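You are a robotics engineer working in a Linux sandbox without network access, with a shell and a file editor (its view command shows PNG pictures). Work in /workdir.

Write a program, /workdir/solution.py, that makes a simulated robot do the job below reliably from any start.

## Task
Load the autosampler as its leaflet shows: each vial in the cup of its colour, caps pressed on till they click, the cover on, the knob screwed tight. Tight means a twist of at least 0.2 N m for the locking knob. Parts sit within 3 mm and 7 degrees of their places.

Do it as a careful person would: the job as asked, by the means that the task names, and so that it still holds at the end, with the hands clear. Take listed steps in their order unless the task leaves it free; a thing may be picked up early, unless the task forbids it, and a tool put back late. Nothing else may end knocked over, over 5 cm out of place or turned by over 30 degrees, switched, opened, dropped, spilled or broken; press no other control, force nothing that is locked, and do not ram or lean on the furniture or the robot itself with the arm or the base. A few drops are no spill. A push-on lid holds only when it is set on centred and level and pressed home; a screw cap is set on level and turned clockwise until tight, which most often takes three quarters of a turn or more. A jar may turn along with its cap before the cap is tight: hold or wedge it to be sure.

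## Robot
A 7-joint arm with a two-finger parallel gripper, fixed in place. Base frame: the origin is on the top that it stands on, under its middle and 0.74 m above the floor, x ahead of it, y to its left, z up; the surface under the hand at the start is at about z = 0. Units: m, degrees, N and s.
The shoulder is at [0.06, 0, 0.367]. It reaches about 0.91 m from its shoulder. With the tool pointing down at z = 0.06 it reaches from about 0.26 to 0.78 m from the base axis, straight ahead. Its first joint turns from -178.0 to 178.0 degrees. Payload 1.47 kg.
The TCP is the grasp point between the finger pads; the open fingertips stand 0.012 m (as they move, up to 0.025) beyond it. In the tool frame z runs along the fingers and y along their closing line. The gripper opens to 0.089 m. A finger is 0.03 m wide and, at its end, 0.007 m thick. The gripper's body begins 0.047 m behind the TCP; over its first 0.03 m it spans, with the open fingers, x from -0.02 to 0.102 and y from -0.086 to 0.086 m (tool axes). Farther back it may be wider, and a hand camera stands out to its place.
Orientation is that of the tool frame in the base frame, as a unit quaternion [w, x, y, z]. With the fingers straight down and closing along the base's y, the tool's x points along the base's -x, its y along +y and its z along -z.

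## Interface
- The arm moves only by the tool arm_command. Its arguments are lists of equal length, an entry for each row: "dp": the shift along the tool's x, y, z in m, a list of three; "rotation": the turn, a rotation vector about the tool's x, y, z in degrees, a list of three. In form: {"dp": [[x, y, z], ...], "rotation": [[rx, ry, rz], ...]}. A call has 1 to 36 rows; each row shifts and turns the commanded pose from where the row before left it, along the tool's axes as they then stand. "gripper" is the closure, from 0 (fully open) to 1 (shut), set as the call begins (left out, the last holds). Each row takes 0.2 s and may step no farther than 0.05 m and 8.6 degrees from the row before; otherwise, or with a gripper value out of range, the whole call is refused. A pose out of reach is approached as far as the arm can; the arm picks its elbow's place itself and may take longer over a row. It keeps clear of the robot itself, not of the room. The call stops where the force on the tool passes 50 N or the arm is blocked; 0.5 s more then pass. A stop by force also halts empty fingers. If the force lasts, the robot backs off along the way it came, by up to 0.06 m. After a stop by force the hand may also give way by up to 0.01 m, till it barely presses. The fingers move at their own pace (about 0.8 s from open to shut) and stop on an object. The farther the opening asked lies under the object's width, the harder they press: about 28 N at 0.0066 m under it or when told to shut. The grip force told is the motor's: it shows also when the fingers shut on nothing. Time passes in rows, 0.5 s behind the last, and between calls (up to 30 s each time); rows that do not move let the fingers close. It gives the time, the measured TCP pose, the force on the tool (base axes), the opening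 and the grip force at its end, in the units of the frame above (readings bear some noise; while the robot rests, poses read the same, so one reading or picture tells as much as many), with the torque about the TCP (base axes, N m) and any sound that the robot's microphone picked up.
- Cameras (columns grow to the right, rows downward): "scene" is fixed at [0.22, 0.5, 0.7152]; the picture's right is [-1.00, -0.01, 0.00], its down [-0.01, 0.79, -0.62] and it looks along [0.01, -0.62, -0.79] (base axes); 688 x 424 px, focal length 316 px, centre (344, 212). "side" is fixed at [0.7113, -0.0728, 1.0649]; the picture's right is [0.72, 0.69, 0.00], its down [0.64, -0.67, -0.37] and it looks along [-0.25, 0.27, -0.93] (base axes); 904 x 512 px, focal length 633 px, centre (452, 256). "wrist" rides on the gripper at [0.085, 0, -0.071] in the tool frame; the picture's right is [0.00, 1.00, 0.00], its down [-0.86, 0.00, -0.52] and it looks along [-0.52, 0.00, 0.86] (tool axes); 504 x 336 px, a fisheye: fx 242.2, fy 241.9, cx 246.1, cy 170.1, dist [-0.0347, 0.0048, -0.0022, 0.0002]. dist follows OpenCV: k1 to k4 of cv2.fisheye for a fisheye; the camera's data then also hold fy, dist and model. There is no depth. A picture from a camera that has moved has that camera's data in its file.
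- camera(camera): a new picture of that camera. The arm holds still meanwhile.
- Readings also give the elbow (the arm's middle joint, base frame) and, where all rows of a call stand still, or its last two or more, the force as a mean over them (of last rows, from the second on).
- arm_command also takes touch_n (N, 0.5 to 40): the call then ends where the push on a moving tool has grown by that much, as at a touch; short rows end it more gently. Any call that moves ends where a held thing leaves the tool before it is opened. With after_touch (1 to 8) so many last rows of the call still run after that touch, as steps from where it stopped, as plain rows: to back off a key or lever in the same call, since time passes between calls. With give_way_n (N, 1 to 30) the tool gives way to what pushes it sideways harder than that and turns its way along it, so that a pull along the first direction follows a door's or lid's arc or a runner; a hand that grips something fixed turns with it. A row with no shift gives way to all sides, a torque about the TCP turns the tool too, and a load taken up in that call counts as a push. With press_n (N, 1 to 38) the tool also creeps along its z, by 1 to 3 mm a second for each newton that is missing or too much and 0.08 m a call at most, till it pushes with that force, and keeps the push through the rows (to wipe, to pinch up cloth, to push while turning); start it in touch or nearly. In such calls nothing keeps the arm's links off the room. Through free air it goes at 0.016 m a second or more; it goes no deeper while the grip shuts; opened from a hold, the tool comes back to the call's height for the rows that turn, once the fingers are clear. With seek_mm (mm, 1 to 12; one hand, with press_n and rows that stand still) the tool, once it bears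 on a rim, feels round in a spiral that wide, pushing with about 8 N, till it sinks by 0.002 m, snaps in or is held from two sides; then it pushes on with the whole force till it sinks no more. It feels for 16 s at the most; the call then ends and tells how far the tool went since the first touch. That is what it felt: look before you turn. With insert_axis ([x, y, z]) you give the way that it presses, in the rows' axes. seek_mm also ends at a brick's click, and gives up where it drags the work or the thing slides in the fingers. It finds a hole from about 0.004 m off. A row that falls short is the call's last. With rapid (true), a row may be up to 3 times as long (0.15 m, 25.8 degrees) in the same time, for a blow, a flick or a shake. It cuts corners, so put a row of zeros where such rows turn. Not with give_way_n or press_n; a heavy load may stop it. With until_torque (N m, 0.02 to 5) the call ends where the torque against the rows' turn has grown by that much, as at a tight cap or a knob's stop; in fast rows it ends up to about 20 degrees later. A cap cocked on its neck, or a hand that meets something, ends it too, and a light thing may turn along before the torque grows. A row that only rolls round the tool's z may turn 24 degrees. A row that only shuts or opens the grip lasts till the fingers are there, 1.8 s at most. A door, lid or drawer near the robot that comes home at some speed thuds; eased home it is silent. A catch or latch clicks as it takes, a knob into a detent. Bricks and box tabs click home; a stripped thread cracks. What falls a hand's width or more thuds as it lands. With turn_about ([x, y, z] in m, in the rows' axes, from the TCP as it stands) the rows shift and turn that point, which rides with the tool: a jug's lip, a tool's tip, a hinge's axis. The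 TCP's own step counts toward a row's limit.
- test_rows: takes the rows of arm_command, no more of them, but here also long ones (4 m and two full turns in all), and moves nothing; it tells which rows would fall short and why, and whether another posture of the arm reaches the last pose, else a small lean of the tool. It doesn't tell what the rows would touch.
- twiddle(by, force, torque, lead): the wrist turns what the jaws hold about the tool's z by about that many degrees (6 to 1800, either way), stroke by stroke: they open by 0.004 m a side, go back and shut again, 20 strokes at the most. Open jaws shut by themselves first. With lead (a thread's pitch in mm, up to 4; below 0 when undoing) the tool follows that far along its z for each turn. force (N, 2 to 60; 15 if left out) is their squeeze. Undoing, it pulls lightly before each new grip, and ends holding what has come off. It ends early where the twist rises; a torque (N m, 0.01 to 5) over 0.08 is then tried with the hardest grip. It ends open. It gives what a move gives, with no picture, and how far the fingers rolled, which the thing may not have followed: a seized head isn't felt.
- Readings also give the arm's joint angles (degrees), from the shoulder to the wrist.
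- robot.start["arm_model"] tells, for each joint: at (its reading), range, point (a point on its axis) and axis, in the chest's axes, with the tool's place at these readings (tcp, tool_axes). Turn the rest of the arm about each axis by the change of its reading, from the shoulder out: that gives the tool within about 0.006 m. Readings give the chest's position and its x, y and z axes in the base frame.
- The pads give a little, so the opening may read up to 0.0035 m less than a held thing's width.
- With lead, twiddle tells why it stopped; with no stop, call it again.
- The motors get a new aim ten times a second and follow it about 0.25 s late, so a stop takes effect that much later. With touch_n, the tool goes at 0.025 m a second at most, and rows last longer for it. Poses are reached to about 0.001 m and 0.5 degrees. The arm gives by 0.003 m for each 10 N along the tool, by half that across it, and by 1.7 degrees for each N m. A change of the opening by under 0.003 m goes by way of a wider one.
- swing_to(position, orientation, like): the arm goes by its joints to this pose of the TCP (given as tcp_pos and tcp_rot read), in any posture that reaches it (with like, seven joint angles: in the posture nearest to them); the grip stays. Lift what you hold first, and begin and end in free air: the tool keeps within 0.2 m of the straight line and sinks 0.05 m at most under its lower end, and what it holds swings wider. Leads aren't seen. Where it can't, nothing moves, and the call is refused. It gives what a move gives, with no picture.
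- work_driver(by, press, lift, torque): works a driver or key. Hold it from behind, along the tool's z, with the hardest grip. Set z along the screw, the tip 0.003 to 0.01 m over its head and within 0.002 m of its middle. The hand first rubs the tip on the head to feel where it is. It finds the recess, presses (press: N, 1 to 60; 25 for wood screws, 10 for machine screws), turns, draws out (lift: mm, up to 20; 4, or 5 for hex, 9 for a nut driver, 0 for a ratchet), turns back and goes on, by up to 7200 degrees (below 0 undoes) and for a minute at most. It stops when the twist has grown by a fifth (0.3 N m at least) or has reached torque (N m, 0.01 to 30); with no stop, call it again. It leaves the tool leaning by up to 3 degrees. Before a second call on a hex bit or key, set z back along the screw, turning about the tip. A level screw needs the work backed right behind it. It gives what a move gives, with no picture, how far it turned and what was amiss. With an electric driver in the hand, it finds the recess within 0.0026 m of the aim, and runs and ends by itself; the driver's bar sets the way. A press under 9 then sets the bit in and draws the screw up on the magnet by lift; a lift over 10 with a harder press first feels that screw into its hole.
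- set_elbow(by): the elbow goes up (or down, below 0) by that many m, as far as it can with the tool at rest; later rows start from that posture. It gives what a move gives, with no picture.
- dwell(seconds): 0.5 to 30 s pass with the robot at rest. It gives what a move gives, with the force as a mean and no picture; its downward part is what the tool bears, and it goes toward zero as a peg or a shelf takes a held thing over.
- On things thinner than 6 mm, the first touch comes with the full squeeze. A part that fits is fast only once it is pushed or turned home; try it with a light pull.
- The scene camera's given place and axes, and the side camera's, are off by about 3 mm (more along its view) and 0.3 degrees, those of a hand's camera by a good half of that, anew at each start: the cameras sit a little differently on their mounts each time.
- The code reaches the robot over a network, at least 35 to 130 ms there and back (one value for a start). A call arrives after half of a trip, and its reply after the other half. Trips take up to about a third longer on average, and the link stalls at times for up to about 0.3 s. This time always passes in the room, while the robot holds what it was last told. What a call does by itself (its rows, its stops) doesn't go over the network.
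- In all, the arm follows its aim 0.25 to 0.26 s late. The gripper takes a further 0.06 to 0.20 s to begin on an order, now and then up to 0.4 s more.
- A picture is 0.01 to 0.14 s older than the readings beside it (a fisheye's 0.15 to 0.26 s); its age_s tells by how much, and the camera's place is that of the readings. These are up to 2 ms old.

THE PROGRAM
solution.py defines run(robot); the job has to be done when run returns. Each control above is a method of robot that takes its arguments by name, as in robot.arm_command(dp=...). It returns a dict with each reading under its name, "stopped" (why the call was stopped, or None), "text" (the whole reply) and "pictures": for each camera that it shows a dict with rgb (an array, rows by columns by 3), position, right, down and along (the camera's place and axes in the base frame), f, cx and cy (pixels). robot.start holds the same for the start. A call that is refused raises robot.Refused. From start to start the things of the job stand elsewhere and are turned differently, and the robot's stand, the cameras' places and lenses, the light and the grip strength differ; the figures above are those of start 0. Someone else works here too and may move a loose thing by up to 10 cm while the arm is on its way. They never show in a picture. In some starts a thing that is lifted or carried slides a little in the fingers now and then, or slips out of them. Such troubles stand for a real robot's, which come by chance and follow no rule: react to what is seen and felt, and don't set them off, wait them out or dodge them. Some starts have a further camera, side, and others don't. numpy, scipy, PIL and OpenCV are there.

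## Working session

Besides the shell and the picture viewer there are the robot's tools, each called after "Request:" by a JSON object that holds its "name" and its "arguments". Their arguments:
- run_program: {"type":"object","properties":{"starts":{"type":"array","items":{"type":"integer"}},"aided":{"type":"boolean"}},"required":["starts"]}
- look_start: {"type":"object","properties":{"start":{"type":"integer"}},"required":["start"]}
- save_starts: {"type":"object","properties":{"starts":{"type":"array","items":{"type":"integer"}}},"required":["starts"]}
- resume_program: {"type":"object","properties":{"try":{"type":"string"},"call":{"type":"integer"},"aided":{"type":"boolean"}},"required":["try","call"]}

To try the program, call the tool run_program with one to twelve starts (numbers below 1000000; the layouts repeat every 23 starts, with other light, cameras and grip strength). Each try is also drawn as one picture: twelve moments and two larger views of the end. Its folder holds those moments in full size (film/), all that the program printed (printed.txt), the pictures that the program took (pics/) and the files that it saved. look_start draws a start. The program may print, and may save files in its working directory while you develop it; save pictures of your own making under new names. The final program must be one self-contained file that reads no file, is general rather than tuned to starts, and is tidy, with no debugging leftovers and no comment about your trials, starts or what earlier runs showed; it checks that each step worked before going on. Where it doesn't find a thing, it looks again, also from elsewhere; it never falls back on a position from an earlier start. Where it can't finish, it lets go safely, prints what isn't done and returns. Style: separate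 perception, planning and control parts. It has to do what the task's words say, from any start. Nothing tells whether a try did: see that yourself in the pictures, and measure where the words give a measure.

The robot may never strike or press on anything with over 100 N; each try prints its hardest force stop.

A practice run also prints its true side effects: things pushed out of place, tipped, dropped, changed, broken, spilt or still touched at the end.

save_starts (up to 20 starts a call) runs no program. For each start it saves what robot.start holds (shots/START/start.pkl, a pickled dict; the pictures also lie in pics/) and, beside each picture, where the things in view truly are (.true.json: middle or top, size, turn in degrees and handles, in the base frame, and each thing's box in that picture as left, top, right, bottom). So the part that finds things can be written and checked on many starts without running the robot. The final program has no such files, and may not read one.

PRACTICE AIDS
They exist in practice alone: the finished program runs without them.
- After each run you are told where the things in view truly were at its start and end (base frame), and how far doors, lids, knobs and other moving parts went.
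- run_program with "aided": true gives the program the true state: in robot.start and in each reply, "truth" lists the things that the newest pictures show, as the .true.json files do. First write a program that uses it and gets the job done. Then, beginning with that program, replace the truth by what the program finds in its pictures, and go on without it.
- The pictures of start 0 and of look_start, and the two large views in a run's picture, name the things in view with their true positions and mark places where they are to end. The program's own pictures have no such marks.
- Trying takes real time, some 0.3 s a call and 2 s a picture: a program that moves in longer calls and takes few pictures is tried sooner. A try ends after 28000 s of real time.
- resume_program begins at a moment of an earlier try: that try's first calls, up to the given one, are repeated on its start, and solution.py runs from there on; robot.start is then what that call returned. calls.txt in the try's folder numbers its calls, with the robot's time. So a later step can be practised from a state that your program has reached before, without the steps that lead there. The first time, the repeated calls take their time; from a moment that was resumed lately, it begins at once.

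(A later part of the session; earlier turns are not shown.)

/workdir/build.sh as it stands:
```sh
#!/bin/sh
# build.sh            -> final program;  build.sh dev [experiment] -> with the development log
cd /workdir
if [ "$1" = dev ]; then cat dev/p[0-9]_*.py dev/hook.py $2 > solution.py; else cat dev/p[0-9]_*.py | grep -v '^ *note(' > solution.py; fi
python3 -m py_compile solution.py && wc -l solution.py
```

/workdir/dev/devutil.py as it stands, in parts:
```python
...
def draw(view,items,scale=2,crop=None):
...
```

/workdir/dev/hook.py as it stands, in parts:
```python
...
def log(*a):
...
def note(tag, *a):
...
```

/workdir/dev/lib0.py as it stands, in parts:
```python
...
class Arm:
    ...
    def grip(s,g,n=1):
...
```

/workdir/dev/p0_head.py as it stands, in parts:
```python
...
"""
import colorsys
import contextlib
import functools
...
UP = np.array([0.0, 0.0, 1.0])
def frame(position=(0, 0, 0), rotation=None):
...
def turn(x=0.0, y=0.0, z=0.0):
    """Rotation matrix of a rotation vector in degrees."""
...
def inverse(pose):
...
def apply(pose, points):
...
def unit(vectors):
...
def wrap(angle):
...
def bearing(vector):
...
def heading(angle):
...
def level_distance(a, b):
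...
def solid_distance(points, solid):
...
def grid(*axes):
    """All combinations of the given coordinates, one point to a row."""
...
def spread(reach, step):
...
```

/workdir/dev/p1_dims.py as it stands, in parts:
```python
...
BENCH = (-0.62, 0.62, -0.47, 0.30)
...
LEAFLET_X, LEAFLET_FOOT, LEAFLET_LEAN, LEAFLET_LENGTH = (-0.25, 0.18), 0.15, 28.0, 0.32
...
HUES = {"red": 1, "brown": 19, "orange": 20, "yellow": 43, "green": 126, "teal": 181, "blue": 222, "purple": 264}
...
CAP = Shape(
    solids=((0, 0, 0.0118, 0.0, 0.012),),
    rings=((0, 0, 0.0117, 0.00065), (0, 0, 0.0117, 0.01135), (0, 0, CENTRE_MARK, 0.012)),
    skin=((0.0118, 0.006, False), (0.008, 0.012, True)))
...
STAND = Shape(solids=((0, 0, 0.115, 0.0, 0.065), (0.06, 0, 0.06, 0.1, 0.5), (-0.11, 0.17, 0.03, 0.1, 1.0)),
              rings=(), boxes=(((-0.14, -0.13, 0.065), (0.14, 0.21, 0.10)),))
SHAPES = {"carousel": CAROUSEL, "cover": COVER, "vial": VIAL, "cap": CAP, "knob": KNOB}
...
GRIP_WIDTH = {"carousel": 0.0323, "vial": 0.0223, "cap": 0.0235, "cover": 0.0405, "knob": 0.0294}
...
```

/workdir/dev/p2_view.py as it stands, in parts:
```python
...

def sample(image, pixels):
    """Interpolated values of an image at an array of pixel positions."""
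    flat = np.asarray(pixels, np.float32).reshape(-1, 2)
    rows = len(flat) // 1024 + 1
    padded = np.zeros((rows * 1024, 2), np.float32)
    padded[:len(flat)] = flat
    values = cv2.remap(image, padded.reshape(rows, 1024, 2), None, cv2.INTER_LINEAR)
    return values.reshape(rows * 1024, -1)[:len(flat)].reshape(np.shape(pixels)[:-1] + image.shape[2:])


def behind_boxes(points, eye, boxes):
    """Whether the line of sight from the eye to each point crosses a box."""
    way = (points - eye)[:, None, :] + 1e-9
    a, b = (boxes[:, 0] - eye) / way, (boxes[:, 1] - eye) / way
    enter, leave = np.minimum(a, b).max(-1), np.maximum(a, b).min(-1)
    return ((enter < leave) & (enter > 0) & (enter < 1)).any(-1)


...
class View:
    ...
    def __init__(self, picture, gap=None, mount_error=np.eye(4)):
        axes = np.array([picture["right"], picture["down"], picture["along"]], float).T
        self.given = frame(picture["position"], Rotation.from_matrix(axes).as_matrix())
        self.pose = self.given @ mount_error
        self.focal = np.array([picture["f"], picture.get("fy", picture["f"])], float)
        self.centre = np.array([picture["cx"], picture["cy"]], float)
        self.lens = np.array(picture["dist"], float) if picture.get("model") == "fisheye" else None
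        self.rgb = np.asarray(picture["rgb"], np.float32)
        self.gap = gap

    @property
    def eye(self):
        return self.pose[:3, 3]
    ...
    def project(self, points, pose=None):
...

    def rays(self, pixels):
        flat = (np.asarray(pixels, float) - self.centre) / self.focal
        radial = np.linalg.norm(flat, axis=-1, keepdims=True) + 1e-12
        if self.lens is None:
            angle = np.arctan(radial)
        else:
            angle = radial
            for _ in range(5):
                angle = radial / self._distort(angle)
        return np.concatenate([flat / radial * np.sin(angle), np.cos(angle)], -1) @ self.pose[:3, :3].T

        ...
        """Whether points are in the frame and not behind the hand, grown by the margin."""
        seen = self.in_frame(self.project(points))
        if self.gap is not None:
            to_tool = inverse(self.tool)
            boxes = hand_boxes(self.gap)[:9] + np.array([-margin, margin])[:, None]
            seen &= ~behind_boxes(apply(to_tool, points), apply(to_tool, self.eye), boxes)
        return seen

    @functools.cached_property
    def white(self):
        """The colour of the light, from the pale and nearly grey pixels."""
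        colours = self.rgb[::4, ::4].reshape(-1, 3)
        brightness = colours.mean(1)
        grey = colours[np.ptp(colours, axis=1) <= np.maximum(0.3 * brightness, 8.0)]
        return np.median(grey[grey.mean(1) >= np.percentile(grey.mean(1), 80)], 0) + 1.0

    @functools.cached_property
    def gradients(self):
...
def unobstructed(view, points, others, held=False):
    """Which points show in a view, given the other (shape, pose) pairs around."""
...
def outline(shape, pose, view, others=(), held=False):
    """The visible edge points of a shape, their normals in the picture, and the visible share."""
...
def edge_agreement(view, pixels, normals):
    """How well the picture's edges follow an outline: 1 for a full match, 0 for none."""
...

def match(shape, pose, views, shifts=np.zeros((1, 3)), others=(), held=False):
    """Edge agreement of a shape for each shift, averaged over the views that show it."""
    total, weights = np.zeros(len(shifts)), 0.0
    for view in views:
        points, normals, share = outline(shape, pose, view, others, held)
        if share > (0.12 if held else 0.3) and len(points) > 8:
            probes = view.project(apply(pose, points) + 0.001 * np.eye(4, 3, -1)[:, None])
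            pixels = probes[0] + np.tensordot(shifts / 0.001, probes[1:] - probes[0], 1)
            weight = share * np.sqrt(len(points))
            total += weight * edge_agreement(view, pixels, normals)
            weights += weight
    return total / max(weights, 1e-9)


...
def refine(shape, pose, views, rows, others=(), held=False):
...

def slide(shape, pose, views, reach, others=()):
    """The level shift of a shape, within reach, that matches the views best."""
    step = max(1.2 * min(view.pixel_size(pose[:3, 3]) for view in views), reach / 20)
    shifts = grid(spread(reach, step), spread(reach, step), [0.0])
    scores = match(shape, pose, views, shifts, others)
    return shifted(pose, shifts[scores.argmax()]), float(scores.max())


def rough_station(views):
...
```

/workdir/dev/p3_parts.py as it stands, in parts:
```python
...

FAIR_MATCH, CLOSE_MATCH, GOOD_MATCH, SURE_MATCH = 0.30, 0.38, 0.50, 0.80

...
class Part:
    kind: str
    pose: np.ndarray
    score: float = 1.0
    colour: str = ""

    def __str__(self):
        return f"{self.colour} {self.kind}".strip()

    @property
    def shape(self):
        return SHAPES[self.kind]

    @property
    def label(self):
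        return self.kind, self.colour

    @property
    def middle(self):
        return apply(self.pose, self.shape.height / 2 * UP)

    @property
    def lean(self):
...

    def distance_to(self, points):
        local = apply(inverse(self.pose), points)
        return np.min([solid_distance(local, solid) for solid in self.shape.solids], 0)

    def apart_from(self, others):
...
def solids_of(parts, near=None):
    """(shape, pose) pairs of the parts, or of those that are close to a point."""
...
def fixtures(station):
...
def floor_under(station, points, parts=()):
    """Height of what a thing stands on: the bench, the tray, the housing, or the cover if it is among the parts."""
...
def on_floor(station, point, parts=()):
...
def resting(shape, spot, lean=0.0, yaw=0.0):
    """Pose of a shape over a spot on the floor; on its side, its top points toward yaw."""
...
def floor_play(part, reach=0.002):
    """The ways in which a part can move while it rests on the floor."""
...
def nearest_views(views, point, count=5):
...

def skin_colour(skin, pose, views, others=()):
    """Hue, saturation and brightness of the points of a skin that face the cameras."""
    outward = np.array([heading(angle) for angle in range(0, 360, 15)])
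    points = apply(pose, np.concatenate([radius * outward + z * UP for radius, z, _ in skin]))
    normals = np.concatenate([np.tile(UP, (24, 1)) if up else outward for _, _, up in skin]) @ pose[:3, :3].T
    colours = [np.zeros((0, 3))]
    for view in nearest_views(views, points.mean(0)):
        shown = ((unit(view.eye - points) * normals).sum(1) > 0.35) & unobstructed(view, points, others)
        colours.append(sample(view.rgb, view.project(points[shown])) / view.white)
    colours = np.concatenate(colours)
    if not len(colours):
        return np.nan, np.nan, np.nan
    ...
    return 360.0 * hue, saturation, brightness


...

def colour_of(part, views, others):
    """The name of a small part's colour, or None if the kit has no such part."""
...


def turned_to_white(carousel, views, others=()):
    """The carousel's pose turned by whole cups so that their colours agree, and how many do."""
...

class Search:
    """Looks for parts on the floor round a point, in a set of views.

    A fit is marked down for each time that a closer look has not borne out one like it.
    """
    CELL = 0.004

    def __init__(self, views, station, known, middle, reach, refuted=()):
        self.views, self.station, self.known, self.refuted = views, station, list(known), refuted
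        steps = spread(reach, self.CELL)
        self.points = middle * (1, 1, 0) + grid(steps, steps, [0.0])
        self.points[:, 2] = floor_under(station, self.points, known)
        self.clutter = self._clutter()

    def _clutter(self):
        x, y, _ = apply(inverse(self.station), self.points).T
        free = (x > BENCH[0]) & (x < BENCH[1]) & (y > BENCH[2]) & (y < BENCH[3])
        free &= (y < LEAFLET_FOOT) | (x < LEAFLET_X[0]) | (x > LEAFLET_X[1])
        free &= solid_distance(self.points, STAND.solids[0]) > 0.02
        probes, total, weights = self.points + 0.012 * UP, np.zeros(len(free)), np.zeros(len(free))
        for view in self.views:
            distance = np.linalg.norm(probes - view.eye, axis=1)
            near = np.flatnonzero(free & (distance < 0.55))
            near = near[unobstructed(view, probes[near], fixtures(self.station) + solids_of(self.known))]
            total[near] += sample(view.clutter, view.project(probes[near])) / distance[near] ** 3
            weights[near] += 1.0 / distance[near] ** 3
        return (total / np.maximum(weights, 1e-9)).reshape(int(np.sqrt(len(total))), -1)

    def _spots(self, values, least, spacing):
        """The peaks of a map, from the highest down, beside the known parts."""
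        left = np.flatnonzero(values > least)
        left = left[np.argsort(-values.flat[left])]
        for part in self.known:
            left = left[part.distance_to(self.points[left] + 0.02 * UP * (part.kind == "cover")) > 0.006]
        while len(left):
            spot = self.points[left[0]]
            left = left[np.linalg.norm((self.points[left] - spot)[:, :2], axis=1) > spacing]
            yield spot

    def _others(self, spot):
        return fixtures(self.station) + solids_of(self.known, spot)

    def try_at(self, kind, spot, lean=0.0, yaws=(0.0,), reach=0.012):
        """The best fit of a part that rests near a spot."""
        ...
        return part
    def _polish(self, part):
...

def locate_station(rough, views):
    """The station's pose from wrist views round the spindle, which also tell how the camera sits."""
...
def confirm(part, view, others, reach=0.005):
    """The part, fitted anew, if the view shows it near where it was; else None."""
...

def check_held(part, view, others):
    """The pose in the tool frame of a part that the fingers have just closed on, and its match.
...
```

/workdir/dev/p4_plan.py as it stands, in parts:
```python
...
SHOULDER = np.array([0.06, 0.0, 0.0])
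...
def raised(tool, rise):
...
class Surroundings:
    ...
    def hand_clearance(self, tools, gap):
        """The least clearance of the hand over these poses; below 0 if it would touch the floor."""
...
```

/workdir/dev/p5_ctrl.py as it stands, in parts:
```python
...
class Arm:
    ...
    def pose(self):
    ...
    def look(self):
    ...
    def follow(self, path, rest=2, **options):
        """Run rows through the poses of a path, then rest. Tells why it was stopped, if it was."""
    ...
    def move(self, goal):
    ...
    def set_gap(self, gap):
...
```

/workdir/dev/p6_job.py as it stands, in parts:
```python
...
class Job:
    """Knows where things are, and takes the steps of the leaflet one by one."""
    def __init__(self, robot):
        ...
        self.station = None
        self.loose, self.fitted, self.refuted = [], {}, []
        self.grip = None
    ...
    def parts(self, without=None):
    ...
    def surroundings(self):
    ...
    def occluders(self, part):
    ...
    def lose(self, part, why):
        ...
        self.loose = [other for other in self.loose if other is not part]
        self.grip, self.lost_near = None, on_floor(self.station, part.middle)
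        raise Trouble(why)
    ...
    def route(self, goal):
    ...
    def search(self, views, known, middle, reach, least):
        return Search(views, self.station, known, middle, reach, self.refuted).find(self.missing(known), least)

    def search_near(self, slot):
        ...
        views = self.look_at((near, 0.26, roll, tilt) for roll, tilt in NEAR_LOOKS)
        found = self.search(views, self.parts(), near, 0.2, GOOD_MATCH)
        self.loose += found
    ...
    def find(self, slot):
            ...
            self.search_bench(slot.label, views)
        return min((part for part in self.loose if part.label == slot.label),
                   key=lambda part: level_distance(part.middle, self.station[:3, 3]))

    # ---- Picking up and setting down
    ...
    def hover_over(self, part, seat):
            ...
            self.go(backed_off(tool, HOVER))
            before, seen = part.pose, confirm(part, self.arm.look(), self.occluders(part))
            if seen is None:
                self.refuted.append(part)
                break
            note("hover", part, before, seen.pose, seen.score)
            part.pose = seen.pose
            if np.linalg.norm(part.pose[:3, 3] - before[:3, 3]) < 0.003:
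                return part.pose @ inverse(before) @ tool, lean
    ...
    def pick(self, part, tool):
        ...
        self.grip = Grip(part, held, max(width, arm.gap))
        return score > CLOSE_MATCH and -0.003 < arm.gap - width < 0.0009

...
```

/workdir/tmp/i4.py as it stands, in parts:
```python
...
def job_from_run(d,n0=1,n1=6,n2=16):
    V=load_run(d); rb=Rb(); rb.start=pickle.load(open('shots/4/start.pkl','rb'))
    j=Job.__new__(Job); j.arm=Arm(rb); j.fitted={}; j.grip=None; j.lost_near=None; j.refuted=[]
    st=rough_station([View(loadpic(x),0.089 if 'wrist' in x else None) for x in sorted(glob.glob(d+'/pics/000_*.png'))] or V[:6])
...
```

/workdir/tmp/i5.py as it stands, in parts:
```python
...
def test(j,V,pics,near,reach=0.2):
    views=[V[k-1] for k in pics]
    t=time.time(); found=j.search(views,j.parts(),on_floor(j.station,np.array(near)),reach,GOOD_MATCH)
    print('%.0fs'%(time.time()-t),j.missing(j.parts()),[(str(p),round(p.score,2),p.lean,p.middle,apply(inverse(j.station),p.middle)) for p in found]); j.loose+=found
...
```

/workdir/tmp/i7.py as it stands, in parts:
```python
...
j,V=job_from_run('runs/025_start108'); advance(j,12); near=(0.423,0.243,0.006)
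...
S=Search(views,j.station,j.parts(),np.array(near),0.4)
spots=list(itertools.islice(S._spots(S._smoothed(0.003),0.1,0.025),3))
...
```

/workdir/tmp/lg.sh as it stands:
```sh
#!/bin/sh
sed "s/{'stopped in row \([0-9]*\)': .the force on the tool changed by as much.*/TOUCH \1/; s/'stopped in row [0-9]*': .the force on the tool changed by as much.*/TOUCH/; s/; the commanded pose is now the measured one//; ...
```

```bash
cd /workdir && export OMP_NUM_THREADS=1; cat >> tmp/i7.py <<'EOF'
print('---')
p=S._polish(S.try_at('cap',spots[0],90.0,np.arange(0,360,20.),0.02))
print(skin_colour(CAP.skin,p.pose,views,fixtures(j.station)),colour_of(p,views,fixtures(j.station)), p.apart_from(j.parts()))
print([(str(q),q.middle) for q in j.loose])
ims=[draw(v,[(p.shape,p.pose)],6,(p.middle,170)) for v in views]
for s in spots[1:]:
    p=S._polish(S.try_at('cap',s,90.0,np.arange(0,360,20.),0.02))
    ims+=[draw(v,[(p.shape,p.pose)],6,(p.middle,170)) for v in nearest_views(views,p.middle)]
cv2.imwrite('tmp/m1.png',np.hstack(ims))
EOF
python3 tmp/i7.py | sed -n '/---/,$p'
```

```text
---
(np.float64(232.36565789177132), np.float64(0.08581863024650031), np.float64(0.4930581579208374)) white True
[('cover', array([ 0.4632, -0.0315,  0.015 ])), ('blue cap', array([0.3018, 0.0889, 0.012 ])), ('blue cap', array([0.2679, 0.1838, 0.006 ])), ('orange knob', array([ 0.2401, -0.0849,  0.01  ])), ('blue cap', array([ 0.269 , -0.0304,  0.012 ])), ('red cap', array([ 0.2067, -0.0213,  0.006 ]))]
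```

View /workdir/tmp/m1.png

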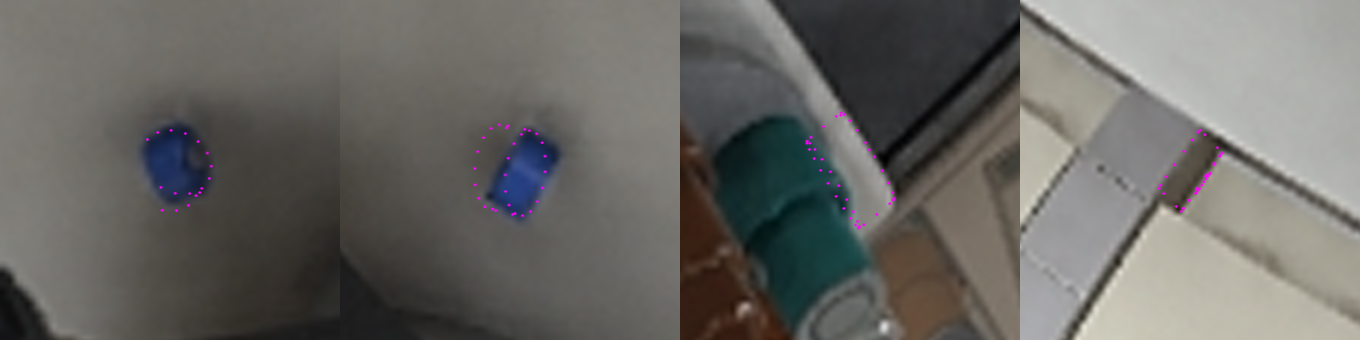

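```bash
cd /workdir && export OMP_NUM_THREADS=1; python3 - <<'EOF'
p='dev/p2_view.py'; s=open(p).read()
s=s.replace('''def behind_boxes(''','''def hsv(image):
    """Hue in degrees, saturation and brightness of an image, as three arrays."""
    return np.moveaxis(cv2.cvtColor(np.asarray(image, np.float32), cv2.COLOR_RGB2HSV), -1, 0)


def looks(colour, reading):
    """Whether a hue, saturation and brightness go with a colour's name."""
    hue, saturation, brightness = reading
    if colour == "white":
        return (saturation < 0.25) & (brightness > 0.3)
    return (saturation >= 0.25) & (abs(wrap(hue - HUES[colour])) < (12.0 if HUES[colour] < 60 else 25.0))


def behind_boxes(''')
s=s.replace('''        self.gap = gap

''','''        self.gap = gap
        self._tints = {}

''')
s=s.replace('''    @functools.cached_property
    def gradients(self):''','''    def tint(self, colour):
        """An image that is 1 where the picture has this colour, and 0 elsewhere."""
        if colour not in self._tints:
            smooth = cv2.GaussianBlur(self.rgb, (0, 0), 0.8) + 2.0
            self._tints[colour] = looks(colour, hsv(smooth / self.white)).astype(np.float32)
        return self._tints[colour]

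    @functools.cached_property
    def gradients(self):''')
s=s.replace('''def match(shape, pose, views, shifts=np.zeros((1, 3)), others=(), held=False):
    """Edge agreement of a shape for each shift, averaged over the views that show it."""
    total, weights = np.zeros(len(shifts)), 0.0
    for view in views:
        points, normals, share = outline(shape, pose, view, others, held)
        if share > (0.12 if held else 0.3) and len(points) > 8:
            probes = view.project(apply(pose, points) + 0.001 * np.eye(4, 3, -1)[:, None])
            pixels = probes[0] + np.tensordot(shifts / 0.001, probes[1:] - probes[0], 1)
            weight = share * np.sqrt(len(points))
            total += weight * edge_agreement(view, pixels, normals)
            weights += weight
    return total / max(weights, 1e-9)
''','''def match(shape, pose, views, shifts=NO_SHIFT, others=(), held=False):
    """Edge agreement of a shape for each shift, averaged over the views that show it."""
    total, weights = np.zeros(len(shifts)), 0.0
    for view in views:
        points, normals, share = outline(shape, pose, view, others, held)
        if share > (0.12 if held else 0.3) and len(points) > 8:
            weight = share * np.sqrt(len(points))
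            total += weight * edge_agreement(view, view.project_shifted(apply(pose, points), shifts), normals)
            weights += weight
    return total / max(weights, 1e-9)


def skin_points(skin, pose, view, others):
    """The points of a skin that face a camera and show in its picture."""
    outward = np.array([heading(angle) for angle in range(0, 360, 15)])
    points = apply(pose, np.concatenate([radius * outward + z * UP for radius, z, _ in skin]))
    normals = np.concatenate([np.tile(UP, (24, 1)) if up else outward for _, _, up in skin]) @ pose[:3, :3].T
    return points[((unit(view.eye - points) * normals).sum(1) > 0.35) & unobstructed(view, points, others)]


def colour_share(shape, pose, views, colour, shifts=NO_SHIFT, others=()):
    """How much of a shape's skin shows in a colour, for each shift."""
    hits = [sample(view.tint(colour), view.project_shifted(skin_points(shape.skin, pose, view, others), shifts))
            for view in views]
    return sum(hit.sum(-1) for hit in hits) / max(sum(hit.shape[-1] for hit in hits), 1)
''')
s=s.replace('''    def rays(self, pixels):''','''    def project_shifted(self, points, shifts):
        """Pixels of the points for each of some small shifts."""
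        probes = self.project(points + 0.001 * np.eye(4, 3, -1)[:, None])
        return probes[0] + np.tensordot(shifts / 0.001, probes[1:] - probes[0], 1)

    def rays(self, pixels):''')
s=s.replace('''def sample(image, pixels):''','''NO_SHIFT = np.zeros((1, 3))


def sample(image, pixels):''')
s=s.replace('''def slide(shape, pose, views, reach, others=()):
    """The level shift of a shape, within reach, that matches the views best."""
''','''def slide(shape, pose, views, reach, others=(), colour=""):
    """The level shift of a shape, within reach, that matches the views best; also in colour, if one is given."""
''')
s=s.replace('''    scores = match(shape, pose, views, shifts, others)
    return shifted''','''    scores = match(shape, pose, views, shifts, others)
    if colour:
        scores *= colour_share(shape, pose, views, colour, shifts, others)
    return shifted''')
open(p,'w').write(s)

p='dev/p0_head.py'; s=open(p).read()
s=s.replace("import colorsys\n","")
open(p,'w').write(s)

p='dev/p3_parts.py'; s=open(p).read()
a=s.index('def skin_colour('); b=s.index('def colour_of(')
s=s[:a]+'''def skin_colour(skin, pose, views, others=()):
    """Hue, saturation and brightness of a skin; not numbers if it does not show."""
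    colours = [colour for view in nearest_views(views, pose[:3, 3] + 0.01 * UP)
               for colour in sample(view.rgb, view.project(skin_points(skin, pose, view, others))) / view.white]
    return hsv([[np.median(colours, 0)]])[:, 0, 0] if colours else np.full(3, np.nan)


'''+s[b:]
a=s.index('class Search:'); b=s.index('def locate_station(')
s=s[:a]+'''class Search:
    """Looks for parts on the floor round a point, in a set of views.

    A fit is marked down for each time that a closer look has not borne out one like it.
    """
    CELL = 0.004

    def __init__(self, views, station, known, middle, reach, refuted=()):
        self.views, self.station, self.known, self.refuted = views, station, list(known), refuted
        steps = spread(reach, self.CELL)
        self.points = middle * (1, 1, 0) + grid(steps, steps, [0.0])
        self.points[:, 2] = floor_under(station, self.points, known)

    def _evidence(self, colour=""):
        """A map of how much the views hint at a small thing over each point, or at one of a colour."""
        x, y, _ = apply(inverse(self.station), self.points).T
        free = (x > BENCH[0]) & (x < BENCH[1]) & (y > BENCH[2]) & (y < BENCH[3])
        free &= (y < LEAFLET_FOOT) | (x < LEAFLET_X[0]) | (x > LEAFLET_X[1])
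        free &= solid_distance(self.points, STAND.solids[0]) > 0.01
        probes, total, weights = self.points + 0.012 * UP, np.zeros(len(free)), np.zeros(len(free))
        for view in self.views:
            distance = np.linalg.norm(probes - view.eye, axis=1)
            near = np.flatnonzero(free & (distance < 0.55))
            near = near[unobstructed(view, probes[near], fixtures(self.station) + solids_of(self.known))]
            image = view.clutter * view.tint(colour) if colour else view.clutter
            total[near] += sample(image, view.project(probes[near])) / distance[near] ** 3
            weights[near] += 1.0 / distance[near] ** 3
        return (total / np.maximum(weights, 1e-9)).reshape(int(np.sqrt(len(total))), -1)

    def _spots(self, evidence, least, spacing, blur=1e-6, most=None):
        """The highest peaks of a map, beside the known parts."""
        values, spots = cv2.GaussianBlur(evidence, (0, 0), blur / self.CELL).ravel(), []
        left = np.flatnonzero(values > least)
        left = left[np.argsort(-values[left])]
        for part in self.known:
            left = left[part.distance_to(self.points[left] + 0.02 * UP * (part.kind == "cover")) > 0.006]
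        while len(left) and len(spots) != most:
            spots.append(self.points[left[0]])
            left = left[np.linalg.norm((self.points[left] - spots[-1])[:, :2], axis=1) > spacing]
        return spots

    def _others(self, spot):
        return fixtures(self.station) + solids_of(self.known, spot)

    def _try_at(self, spot, kind, colour="", lean=0.0, yaws=(0.0,), reach=0.012):
        """The best fit of a part that rests near a spot."""
        shape, views = SHAPES[kind], nearest_views(self.views, spot + 0.012 * UP)
        if not views:
            return Part(kind, frame(spot), 0.0)
        fits = (slide(shape, resting(shape, spot, lean, yaw), views, reach, self._others(spot), colour) for yaw in yaws)
        part = Part(kind, *max(fits, key=lambda found: found[1]), colour)
        found = on_floor(self.station, part.middle, self.known)
        if abs(found[2] - spot[2]) > 0.001 and reach > 0.008:
            return self._try_at(found, kind, colour, lean, yaws, 0.008)
        return part

    def _polish(self, part):
        views, others = nearest_views(self.views, part.middle), self._others(part.middle)
        part.pose = refine(part.shape, part.pose, views, floor_play(part), others)
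        part.score = float(match(part.shape, part.pose, views, others=others)[0])
        if part.colour and views:
            part.score *= float(colour_share(part.shape, part.pose, views, part.colour, others=others)[0])
        if part.kind == "carousel":
            part.pose, agreeing = turned_to_white(part.pose, views, others)
            part.score *= agreeing >= 5
        part.score -= 0.15 * sum((other.kind, other.lean) == (part.kind, part.lean) and not other.apart_from([part])
                                 for other in self.refuted)
        return part

    def _fits(self, spots, kind, **range_of_poses):
        fits = (self._try_at(spot, kind, **range_of_poses) for spot in spots)
        return [self._polish(part) for part in fits if part.score > 0.15]

    def _accept(self, fits, wanted, least):
        """Take the best fits that are wanted and leave each other room."""
        fits, likely = sorted(fits, key=lambda fitted: -fitted.score), list(self.known)
        for part in fits:
            if part.score > FAIR_MATCH and part.apart_from(likely):
                likely.append(part)
        for part in fits:
            if part.score > least and part.apart_from(self.known):
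                if part.shape.skin:
                    others = solids_of([other for other in likely if part.apart_from([other])], part.middle)
                    part.colour = colour_of(part, self.views, fixtures(self.station) + others)
                if part.label in wanted:
                    wanted.remove(part.label)
                    self.known.append(part)

    def find(self, labels, least, sure=SURE_MATCH):
        """The parts with these (kind, colour) labels that show.

        First come the large parts and the small ones that surely stand; the rest are sought by colour, also lying.
        """
        wanted, before, evidence = list(labels), len(self.known), self._evidence()
        if ("carousel", "") in wanted:
            spots = self._spots(evidence, 0.1, 0.04, blur=0.03, most=4)
            self._accept(self._fits(spots, "carousel", yaws=np.arange(0.0, 45.0, 7.5), reach=0.03), wanted, 0.2)
        if ("cover", "") in wanted:
            spots = self._spots(evidence, 0.2, 0.016)
            self._accept(self._fits(spots, "cover", yaws=[bearing(self.station[:3, 0])]), wanted, FAIR_MATCH)
        spots = self._spots(evidence, 0.32, 0.016)
        self._accept([part for kind in {kind for kind, colour in wanted if colour} for part in self._fits(spots, kind)],
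                     wanted, sure)
        fits = []
        for kind, colour in {label for label in wanted if label[1]}:
            spots = self._spots(self._evidence(colour), 0.04, 0.025, blur=SHAPES[kind].height / 4, most=16)
            fits += self._fits(spots, kind, colour=colour, reach=0.02)
            fits += self._fits(spots, kind, colour=colour, reach=0.02, lean=90.0, yaws=np.arange(0.0, 360.0, 20.0))
        self._accept(fits, wanted, least)
        return self.known[before:]


'''+s[b:]
open(p,'w').write(s)
EOF
sed -i 's/reach,GOOD_MATCH)/reach,0.2)/' tmp/i5.py; python3 tmp/i5.py; python3 tmp/d1.py 6 19
```

```text
1s [('cap', 'red')] [('red cap', 0.3, 90.0, array([0.3517, 0.0669, 0.0178]), array([ 0.0539, -0.1736,  0.0178]))]
  plan (-52, 0, 90.0, (np.float64(0.0405), 0.0066923146754732325), 0.0235)
2s [('cap', 'red'), ('cap', 'blue')] [('blue cap', 0.53, 0.0, array([0.3579, 0.0441, 0.012 ]), array([ 0.0656, -0.1531,  0.012 ])), ('red cap', 0.3, 90.0, array([0.355 , 0.067 , 0.0178]), array([ 0.0515, -0.1713,  0.0178]))]
  plan (-83, 0, None, (np.float64(0.0405), 0.008200000000000004), 0.0235)
  plan (113, 0, 90.0, (np.float64(0.0405), 0.0069527355322926716), 0.0235)
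blue cap 0.6964614258955752
red cap None
3s [('cap', 'blue')] [('blue cap', 0.56, 90.0, array([0.1493, 0.1725, 0.0118]), array([ 0.2723, -0.3411,  0.0118]))]
  plan (-46, -38, 90.0, (np.float64(0.029), 0.0026123002419379433), 0.012)
19 t 45 46 st 0.80 [0.9 0.1] -0.1 err 1.8 cy -0.1 n 16 min 0.32 miss [] bad []
6 t 45 46 st 0.77 [-0.3  0.7] -0.2 err 2.5 cy -0.1 n 16 min 0.32 miss [] bad []
```

View /workdir/tmp/m1.png

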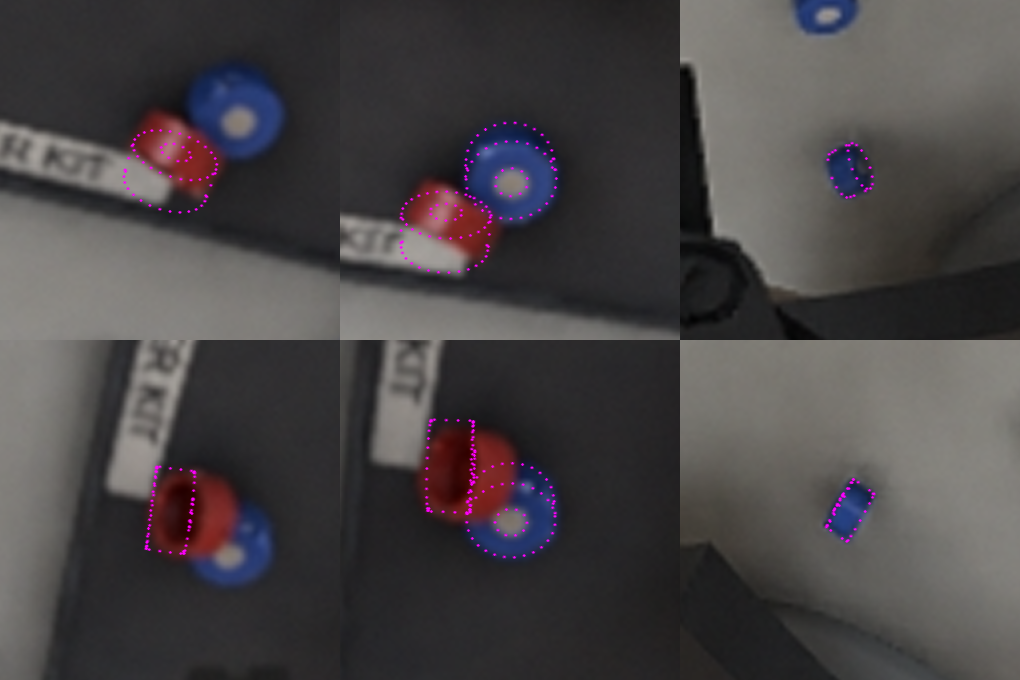

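```bash
cd /workdir && export OMP_NUM_THREADS=1; python3 - <<'EOF'
p='dev/p3_parts.py'; s=open(p).read()
def rep(a,b):
    global s
    assert s.count(a)==1,(s.count(a),a); s=s.replace(a,b)
rep("FAIR_MATCH, CLOSE_MATCH, GOOD_MATCH, SURE_MATCH = 0.30, 0.38, 0.50, 0.80","FAINT_MATCH, FAIR_MATCH, CLOSE_MATCH, GOOD_MATCH, SURE_MATCH = 0.18, 0.30, 0.38, 0.50, 0.80")
rep('''    def distance_to(self, points):''','''    @property
    def vivid(self):
        """Whether its colour sets it off from the bench."""
        return self.colour in HUES

    def distance_to(self, points):''')
rep('''    A fit is marked down for each time that a closer look has not borne out one like it.
''','''    A fit is marked down for each like one among the doubted parts, which have led to trouble.
''')
rep("middle, reach, refuted=()):","middle, reach, doubted=()):")
rep("self.refuted = views, station, list(known), refuted","self.doubted = views, station, list(known), doubted")
rep('''        part.score -= 0.15 * sum((other.kind, other.lean) == (part.kind, part.lean) and not other.apart_from([part])
                                 for other in self.refuted)
''','''        part.score *= 0.8 ** sum((other.kind, other.lean) == (part.kind, part.lean) and not other.apart_from([part])
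                                 for other in self.doubted)
''')
rep("            if part.score > least and part.apart_from(self.known):","            if part.score > (FAINT_MATCH if part.vivid else least) and part.apart_from(self.known):")
rep("reach=0.03), wanted, 0.2)","reach=0.03), wanted, FAINT_MATCH)")
rep("if part.score > 0.15]","if part.score > FAINT_MATCH]")
rep('''def check_held(''','''def by_colour_alone(part, view, others):
    """A part that is propped at a slant matches no outline. Gives it, with no score, if its colour shows there."""
    share = colour_share(part.shape, part.pose, [view], part.colour, others=others)[0] if part.vivid else 0.0
    return replace(part, score=0.0) if share > 0.5 else None


def check_held(''')
open(p,'w').write(s)
p='dev/p6_job.py'; s=open(p).read()
rep("self.loose, self.fitted, self.refuted = [], {}, []","self.loose, self.fitted, self.doubted = [], {}, []")
rep("reach, self.refuted)","reach, self.doubted)")
rep('''        self.grip, self.lost_near = None,''','''        self.doubted.append(part)
        self.grip, self.lost_near = None,''')
rep('''            before, seen = part.pose, confirm(part, self.arm.look(), self.occluders(part))
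            if seen is None:
                self.refuted.append(part)
                break
            note("hover", part, before, seen.pose, seen.score)
            part.pose = seen.pose
''','''            before, view, others = part.pose, self.arm.look(), self.occluders(part)
            seen = confirm(part, view, others)
            if seen is None and not part.apart_from(self.doubted):
                seen = by_colour_alone(part, view, others)
            if seen is None:
                break
            note("hover", part, before, seen.pose, seen.score)
            part.pose, part.score = seen.pose, seen.score
''')
rep("        return score > CLOSE_MATCH and -0.003","        return part.score > FAIR_MATCH and score > CLOSE_MATCH and -0.003")
rep('''        return min((part for part in self.loose if part.label == slot.label),
                   key=lambda part: level_distance(part.middle, self.station[:3, 3]))
''','''        return min((part for part in self.loose if part.label == slot.label),
                   key=lambda part: (not part.apart_from(self.doubted), level_distance(part.middle, self.station[:3, 3])))
''')
rep("near, 0.2, GOOD_MATCH)","near, 0.24, GOOD_MATCH)")
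open(p,'w').write(s)
EOF
sed -i 's/j.refuted/j.doubted/' tmp/i4.py; sed -i 's/reach,0.2)/reach,GOOD_MATCH)/' tmp/i5.py; python3 tmp/i5.py
cat > dev/e11.py <<'EOF'

# ---- stress test: my own drops
_rng = np.random.default_rng()
P_DROP = {"cap": 0.45, "knob": 0.4, "vial": 0.06, "cover": 0.15, "carousel": 0.0}
_go, _fill = Job.go, Job.fill
_dropped = Counter(); _current = [None]
def _fill_noting(self, slot):
    _current[0] = slot; _fill(self, slot)
def _go_dropping(self, goal):
    part = self.grip and self.grip.part; slot = _current[0]
    if part and not _dropped[slot] and _dropped[part.kind] < {"cap": 4}.get(part.kind, 1) and goal[2, 3] > 0.12 and level_distance(goal[:3, 3], self.station[:3, 3]) < 0.1:
        _dropped[slot] = 1
        if _rng.random() < P_DROP[part.kind]:
            path = self.route(goal) or []
            ks = [k for k, t in enumerate(path) if k > 4 and level_distance(t[:3, 3], self.station[:3, 3]) > 0.085 + part.shape.radius]
            if ks:
                k = _rng.choice(ks); _dropped[part.kind] += 1
                self.arm.follow(path[:k])
                if part.colour and _rng.random() < 0.6:
                    tilted = raised(self.arm.aim, 0.02) @ frame(rotation=turn(y=_rng.uniform(5, 35) * (-1 if level_distance(self.arm.aim[:3, 3], SHOULDER) < 0.42 else 1)))
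                    if self.surroundings().hand_clearance([tilted], 0.03) > 0.02: self.arm.move(tilted)
                log("INJECT DROP", part, np.round(self.arm.pose[:3, 3] * 1e3))
                self.arm.set_gap(GRIP_WIDTH[part.kind] + 0.02); self.arm.move(raised(self.arm.aim, 0.03)); self.arm.set_gap(0.0)
    _go(self, goal)
Job.go, Job.fill = _go_dropping, _fill_noting
EOF
sh build.sh
```

```text
1s [('cap', 'red')] [('red cap', 0.3, 90.0, array([0.3517, 0.0669, 0.0178]), array([ 0.0539, -0.1736,  0.0178]))]
  plan (-52, 0, 90.0, (np.float64(0.0405), 0.0066923146754732325), 0.0235)
2s [('cap', 'red'), ('cap', 'blue')] [('blue cap', 0.53, 0.0, array([0.3579, 0.0441, 0.012 ]), array([ 0.0656, -0.1531,  0.012 ])), ('red cap', 0.3, 90.0, array([0.355 , 0.067 , 0.0178]), array([ 0.0515, -0.1713,  0.0178]))]
  plan (-83, 0, None, (np.float64(0.0405), 0.008200000000000004), 0.0235)
  plan (113, 0, 90.0, (np.float64(0.0405), 0.0069527355322926716), 0.0235)
blue cap 0.6964614258955752
red cap None
3s [('cap', 'blue')] [('blue cap', 0.56, 90.0, array([0.1493, 0.1725, 0.0118]), array([ 0.2723, -0.3411,  0.0118]))]
  plan (-46, -38, 90.0, (np.float64(0.029), 0.0026123002419379433), 0.012)
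1863 solution.py
```

```bash
cd /workdir && sh build.sh dev dev/e11.py
```

```text
1933 solution.py
```

Request:
{"name": "run_program", "arguments": {"starts": [104,108,109], "aided": true}}

```text
start 104: the program ran to its end; ended at 959 s after 385 calls; force stops 0; side effects: none; picture: runs/027_start104/film.png
truly, at the start (base frame, m): vial carousel middle [0.693, 0.136, 0.039], turned 49.0 degrees; blank vial middle [0.457, 0.092, 0.032], turned 47.0 degrees; standard vial middle [0.382, 0.287, 0.026], turned -69.0 degrees; autosampler vial middle [0.313, 0.191, 0.026], turned -20.0 degrees; autosampler vial middle [0.55, 0.116, 0.032], turned -20.0 degrees; autosampler vial middle [0.438, 0.13, 0.032], turned -22.0 degrees; autosampler vial middle [0.576, 0.245, 0.032], turned -58.0 degrees; autosampler vial middle [0.371, 0.2, 0.026], turned -64.0 degrees; standard vial middle [0.554, 0.394, 0.026], turned -21.0 degrees; carousel cover middle [0.392, -0.173, 0.015], turned -135.0 degrees; snap cap middle [0.321, -0.287, 0.012], turned -10.0 degrees; snap cap middle [0.388, 0.093, 0.012], turned 115.0 degrees; snap cap middle [0.363, 0.055, 0.012], turned -68.0 degrees; snap cap middle [0.267, -0.018, 0.012], turned 148.0 degrees; snap cap middle [0.325, -0.379, 0.006], turned 28.0 degrees; snap cap middle [0.273, 0.133, 0.006], turned -117.0 degrees
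truly, at the end (base frame, m): vial carousel middle [0.513, -0.018, 0.081], turned -134.0 degrees; blank vial middle [0.469, 0.024, 0.082], turned 88.0 degrees; standard vial middle [0.453, -0.019, 0.082], turned -121.0 degrees; autosampler vial middle [0.471, -0.061, 0.082], turned -50.0 degrees; autosampler vial middle [0.514, -0.077, 0.082], turned -64.0 degrees; autosampler vial middle [0.556, -0.059, 0.082], turned -51.0 degrees; autosampler vial middle [0.573, -0.017, 0.082], turned -87.0 degrees; autosampler vial middle [0.555, 0.026, 0.082], turned -85.0 degrees; standard vial middle [0.511, 0.042, 0.082], turned -5.0 degrees; carousel cover middle [0.513, -0.017, 0.123], turned -135.0 degrees; snap cap middle [0.469, 0.024, 0.106], turned 150.0 degrees; snap cap middle [0.453, -0.019, 0.106], turned 33.0 degrees; snap cap middle [0.471, -0.061, 0.106], turned -97.0 degrees; snap cap middle [0.514, -0.077, 0.106], turned 152.0 degrees; snap cap middle [0.555, 0.026, 0.106], turned 88.0 degrees; snap cap middle [0.556, -0.059, 0.106], turned -154.0 degrees
orange knob: it slipped out of the fingers
The autosampler is loaded.

start 108: the program ran to its end; ended at 477 s after 139 calls; force stops 0; side effects: none; picture: runs/027_start108/film.png
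truly, at the start (base frame, m): vial carousel middle [0.735, 0.242, 0.039], turned -132.0 degrees; blank vial middle [0.446, 0.192, 0.032], turned 62.0 degrees; standard vial middle [0.459, 0.356, 0.026], turned 111.0 degrees; autosampler vial middle [0.659, 0.329, 0.032], turned 79.0 degrees; autosampler vial middle [0.388, 0.306, 0.026], turned 177.0 degrees; autosampler vial middle [0.509, 0.448, 0.026], turned -141.0 degrees; autosampler vial middle [0.635, 0.298, 0.032], turned 141.0 degrees; autosampler vial middle [0.466, 0.41, 0.026], turned -43.0 degrees; standard vial middle [0.622, 0.505, 0.026], turned 41.0 degrees; carousel cover middle [0.463, -0.032, 0.015], turned -135.0 degrees; snap cap middle [0.311, -0.171, 0.006], turned -11.0 degrees; snap cap middle [0.531, 0.291, 0.012], turned 54.0 degrees; snap cap middle [0.413, 0.266, 0.006], turned 44.0 degrees; snap cap middle [0.302, 0.088, 0.012], turned 7.0 degrees; snap cap middle [0.269, -0.031, 0.012], turned 41.0 degrees; snap cap middle [0.496, 0.22, 0.012], turned 150.0 degrees
truly, at the end (base frame, m): vial carousel middle [0.687, 0.177, 0.067], turned -128.0 degrees; blank vial middle [0.446, 0.192, 0.032], turned 62.0 degrees; standard vial middle [0.459, 0.356, 0.026], turned 111.0 degrees; autosampler vial middle [0.659, 0.329, 0.032], turned 79.0 degrees; autosampler vial middle [0.388, 0.306, 0.026], turned 177.0 degrees; autosampler vial middle [0.509, 0.448, 0.026], turned -141.0 degrees; autosampler vial middle [0.635, 0.298, 0.032], turned 141.0 degrees; autosampler vial middle [0.466, 0.41, 0.026], turned -43.0 degrees; standard vial middle [0.622, 0.505, 0.026], turned 41.0 degrees; carousel cover middle [0.463, -0.032, 0.015], turned -135.0 degrees; snap cap middle [0.311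, -0.171, 0.006], turned -11.0 degrees; snap cap middle [0.531, 0.29, 0.012], turned 54.0 degrees; snap cap middle [0.413, 0.266, 0.006], turned 44.0 degrees; snap cap middle [0.302, 0.088, 0.012], turned 7.0 degrees; snap cap middle [0.269, -0.031, 0.012], turned 41.0 degrees; snap cap middle [0.496, 0.22, 0.012], turned 150.0 degrees
carousel: it slipped out of the fingers
Stopped, as it is nowhere to be seen. Not done: carousel, white vial at cup 1, brown vial at cup 2, yellow vial at cup 3, green vial at cup 4, purple vial at cup 5, orange vial at cup 6, teal vial at cup 7, brown vial at cup 8, white cap at cup 1, red cap at cup 2, blue cap at cup 3, blue cap at cup 4, blue cap at cup 5, blue cap at cup 6, blue cap at cup 7, red cap at cup 8, cover, orange knob

start 109: the program ran to its end; ended at 1476 s after 637 calls; force stops 0; side effects: as cap2 on the floor; picture: runs/027_start109/film.png
truly, at the start (base frame, m): vial carousel middle [0.746, 0.18, 0.039], turned -135.0 degrees; blank vial middle [0.803, 0.281, 0.032], turned 170.0 degrees; standard vial middle [0.609, 0.199, 0.032], turned 118.0 degrees; autosampler vial middle [0.615, 0.296, 0.032], turned 176.0 degrees; autosampler vial middle [0.45, 0.119, 0.032], turned -41.0 degrees; autosampler vial middle [0.344, 0.175, 0.026], turned 142.0 degrees; autosampler vial middle [0.41, 0.246, 0.026], turned -92.0 degrees; autosampler vial middle [0.76, 0.314, 0.032], turned 69.0 degrees; standard vial middle [0.57, 0.396, 0.026], turned -20.0 degrees; carousel cover middle [0.463, -0.103, 0.015], turned -135.0 degrees; snap cap middle [0.274, -0.171, 0.006], turned -173.0 degrees; snap cap middle [0.378, -0.179, 0.012], turned -61.0 degrees; snap cap middle [0.212, -0.156, 0.006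], turned 77.0 degrees; snap cap middle [0.342, 0.035, 0.012], turned 0.0 degrees; snap cap middle [0.381, 0.163, 0.006], turned 141.0 degrees; snap cap middle [0.489, 0.217, 0.012], turned -178.0 degrees
truly, at the end (base frame, m): vial carousel middle [0.584, 0.053, 0.081], turned -134.0 degrees; blank vial middle [0.541, 0.094, 0.082], turned 150.0 degrees; standard vial middle [0.524, 0.052, 0.082], turned 97.0 degrees; autosampler vial middle [0.543, 0.01, 0.082], turned 153.0 degrees; autosampler vial middle [0.585, -0.006, 0.082], turned -85.0 degrees; autosampler vial middle [0.627, 0.012, 0.082], turned 112.0 degrees; autosampler vial middle [0.644, 0.054, 0.082], turned -136.0 degrees; autosampler vial middle [0.626, 0.097, 0.082], turned 47.0 degrees; standard vial middle [0.583, 0.113, 0.082], turned -3.0 degrees; carousel cover middle [0.463, -0.103, 0.015], turned -135.0 degrees; snap cap middle [0.541, 0.094, 0.106], turned 178.0 degrees; snap cap middle [0.378, -0.179, 0.012], turned -61.0 degrees; snap cap middle [0.302, 0.736, -0.728], turned 34.0 degrees; snap cap middle [0.627, 0.012, 0.106], turned -7.0 degrees; snap cap middle [0.585, -0.006, 0.106], turned -172.0 degrees; snap cap middle [0.543, 0.01, 0.106], turned -123.0 degrees
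carousel: the fingers did not close on it
white cap at cup 1: it slipped out of the fingers
white cap at cup 1: it is not where it was
red cap at cup 2: it slipped out of the fingers
blue cap at cup 3: it slipped out of the fingers
blue cap at cup 3: it is not where it was
blue cap at cup 6: it slipped out of the fingers
blue cap at cup 6: it is not where it was
blue cap at cup 6: it is not where it was
Stopped, as it is nowhere to be seen. Not done: blue cap at cup 7, red cap at cup 8, cover, orange knob
```

```bash
cd /workdir && sh tmp/lg.sh runs/027_start108 220 | sed -n '/^SLOT carousel/,$p' | head -30; python3 tmp/pic.py 1 3 027_start108:17,18,19,20,21,22
```

```text
SLOT carousel
 #35 111.8 n1 {'gripper': 0.446} -> [ 342.8 -163. 241.6] r-57 t0.2 F [ 0.1 0.3 -0. ] g48.7/0 q3=-12 
 #36 117.7 n26 -> [733.9 241.6 134. ] r5 t-0.1 F [ 0.4 -0.1 -0.2] g48.7/0 q3=9 
 #37 picture 17 rerr [-0. 0.5 -0.1] pose-aim [ 0.2 -0.3 0.1]
hover carousel was [734.8 242.9 6. ] d [-0.4 -0.2 0. ] rot [ 0. 0. -0.] score 0.82
 #38 119.9 n7 -> [736.3 242.7 109.3] r5 t-0.1 F [0.1 0.3 0. ] g48.7/0 q3=9 
 #39 123.2 n13 {'touch_n': 4.0} -> [734.9 243. 64.5] r6 t-0.1 F [ 0.1 0.5 -0.2] g48.7/0 q3=9 
 #40 124.4 n1 {'gripper': 1.0} -> [734.6 242.9 65. ] r6 t0.3 F [0.3 0.2 0.2] g31.3/28 q3=9 
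 #41 picture 18 rerr [ 0.1 0.8 -0.4] pose-aim [-0. 0.3 0.4]
picked carousel was [734.3 242.8 6. ] d [-0.3 -0. -0. ] rot [0. 0. 0.1] score 0.76
 #42 130.3 n25 -> [582.9 125.1 209.1] r9 t0.4 F [ 0.9 0.2 -2.3] g30.3/28 q3=10 
 #43 picture 19 rerr [0.1 0.6 0.2] pose-aim [-0.2 -0.2 0.2]
held carousel was [-1.1 0.3 58.7] d [ 6.5 0.2 -0.3] rot [-0. 0.3 0.1] score 0.07
 before -0.01
 #44 131.7 n3 -> [582.8 125.3 210.2] r9 t0.4 F [ 0.5 -0.2 0. ] g0.2/21 q3=10 {'stopped in row 1': 'the held thing left the tool'}
 #45 136.1 n36 {'touch_n': 3.0} -> [583.6 125. 169.6] r9 t0.2 F [-0.1 -0.5 0.6] g0.2/21 q3=10 TOUCH 18
 #46 137.3 n29 {'touch_n': 6.0} -> [584.1 125.2 169.6] r9 t0.4 F [ 0.3 0.4 -0.3] g0.2/21 q3=10 TOUCH 3
 #47 154.5 n3 {'press_n': 8.0, 'seek_mm': 4.0} -> [582.6 120.8 169.5] r10 t1.0 F [1.2 0.5 7.9] g0.2/21 q3=10 {'the tool went since the first touch': [-0.0015, -0.0042, 0.0]}
TROUBLE it slipped out of the fingers
SLOT carousel
 #48 159.8 n23 -> [600. 98.6 207.4] r-58 t-10.5 F [ 0. -0.1 -0.2] g0.2/20 q3=0 
 #49 picture 20 rerr [-0. 0.6 -0.4] pose-aim [-0.1 0. -0.6]
 #50 164.1 n17 -> [640.1 132.8 206.7] r0 t-19.8 F [ 0.2 -0. -0. ] g0.2/21 q3=8 
 #51 picture 21 rerr [-0.3 0.4 -0.1] pose-aim [-0.3 -0.3 0.4]
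 #52 168.3 n17 -> [591. 149. 214.5] r57 t-10.0 F [ 0. 0. -0.1] g0.2/21 q3=18 
 #53 picture 22 rerr [-0.4 0.7 -0.2] pose-aim [-0.1 0.3 -0. ]
near []
 #54 picture 23 rerr [-0.4 0.7 -0. ] pose-aim [-0.1 0.3 0.1]
seated carousel was [583.1 124.1 48. ] d [-1.3 4.1 0. ] rot [0. 0. 0.2] score 0.13
 #55 175.1 n23 -> [608. 109.8 207.8] r-43 t-19.8 F [ 0.2 -0.2 0. ] g0.2/20 q3=3 
```

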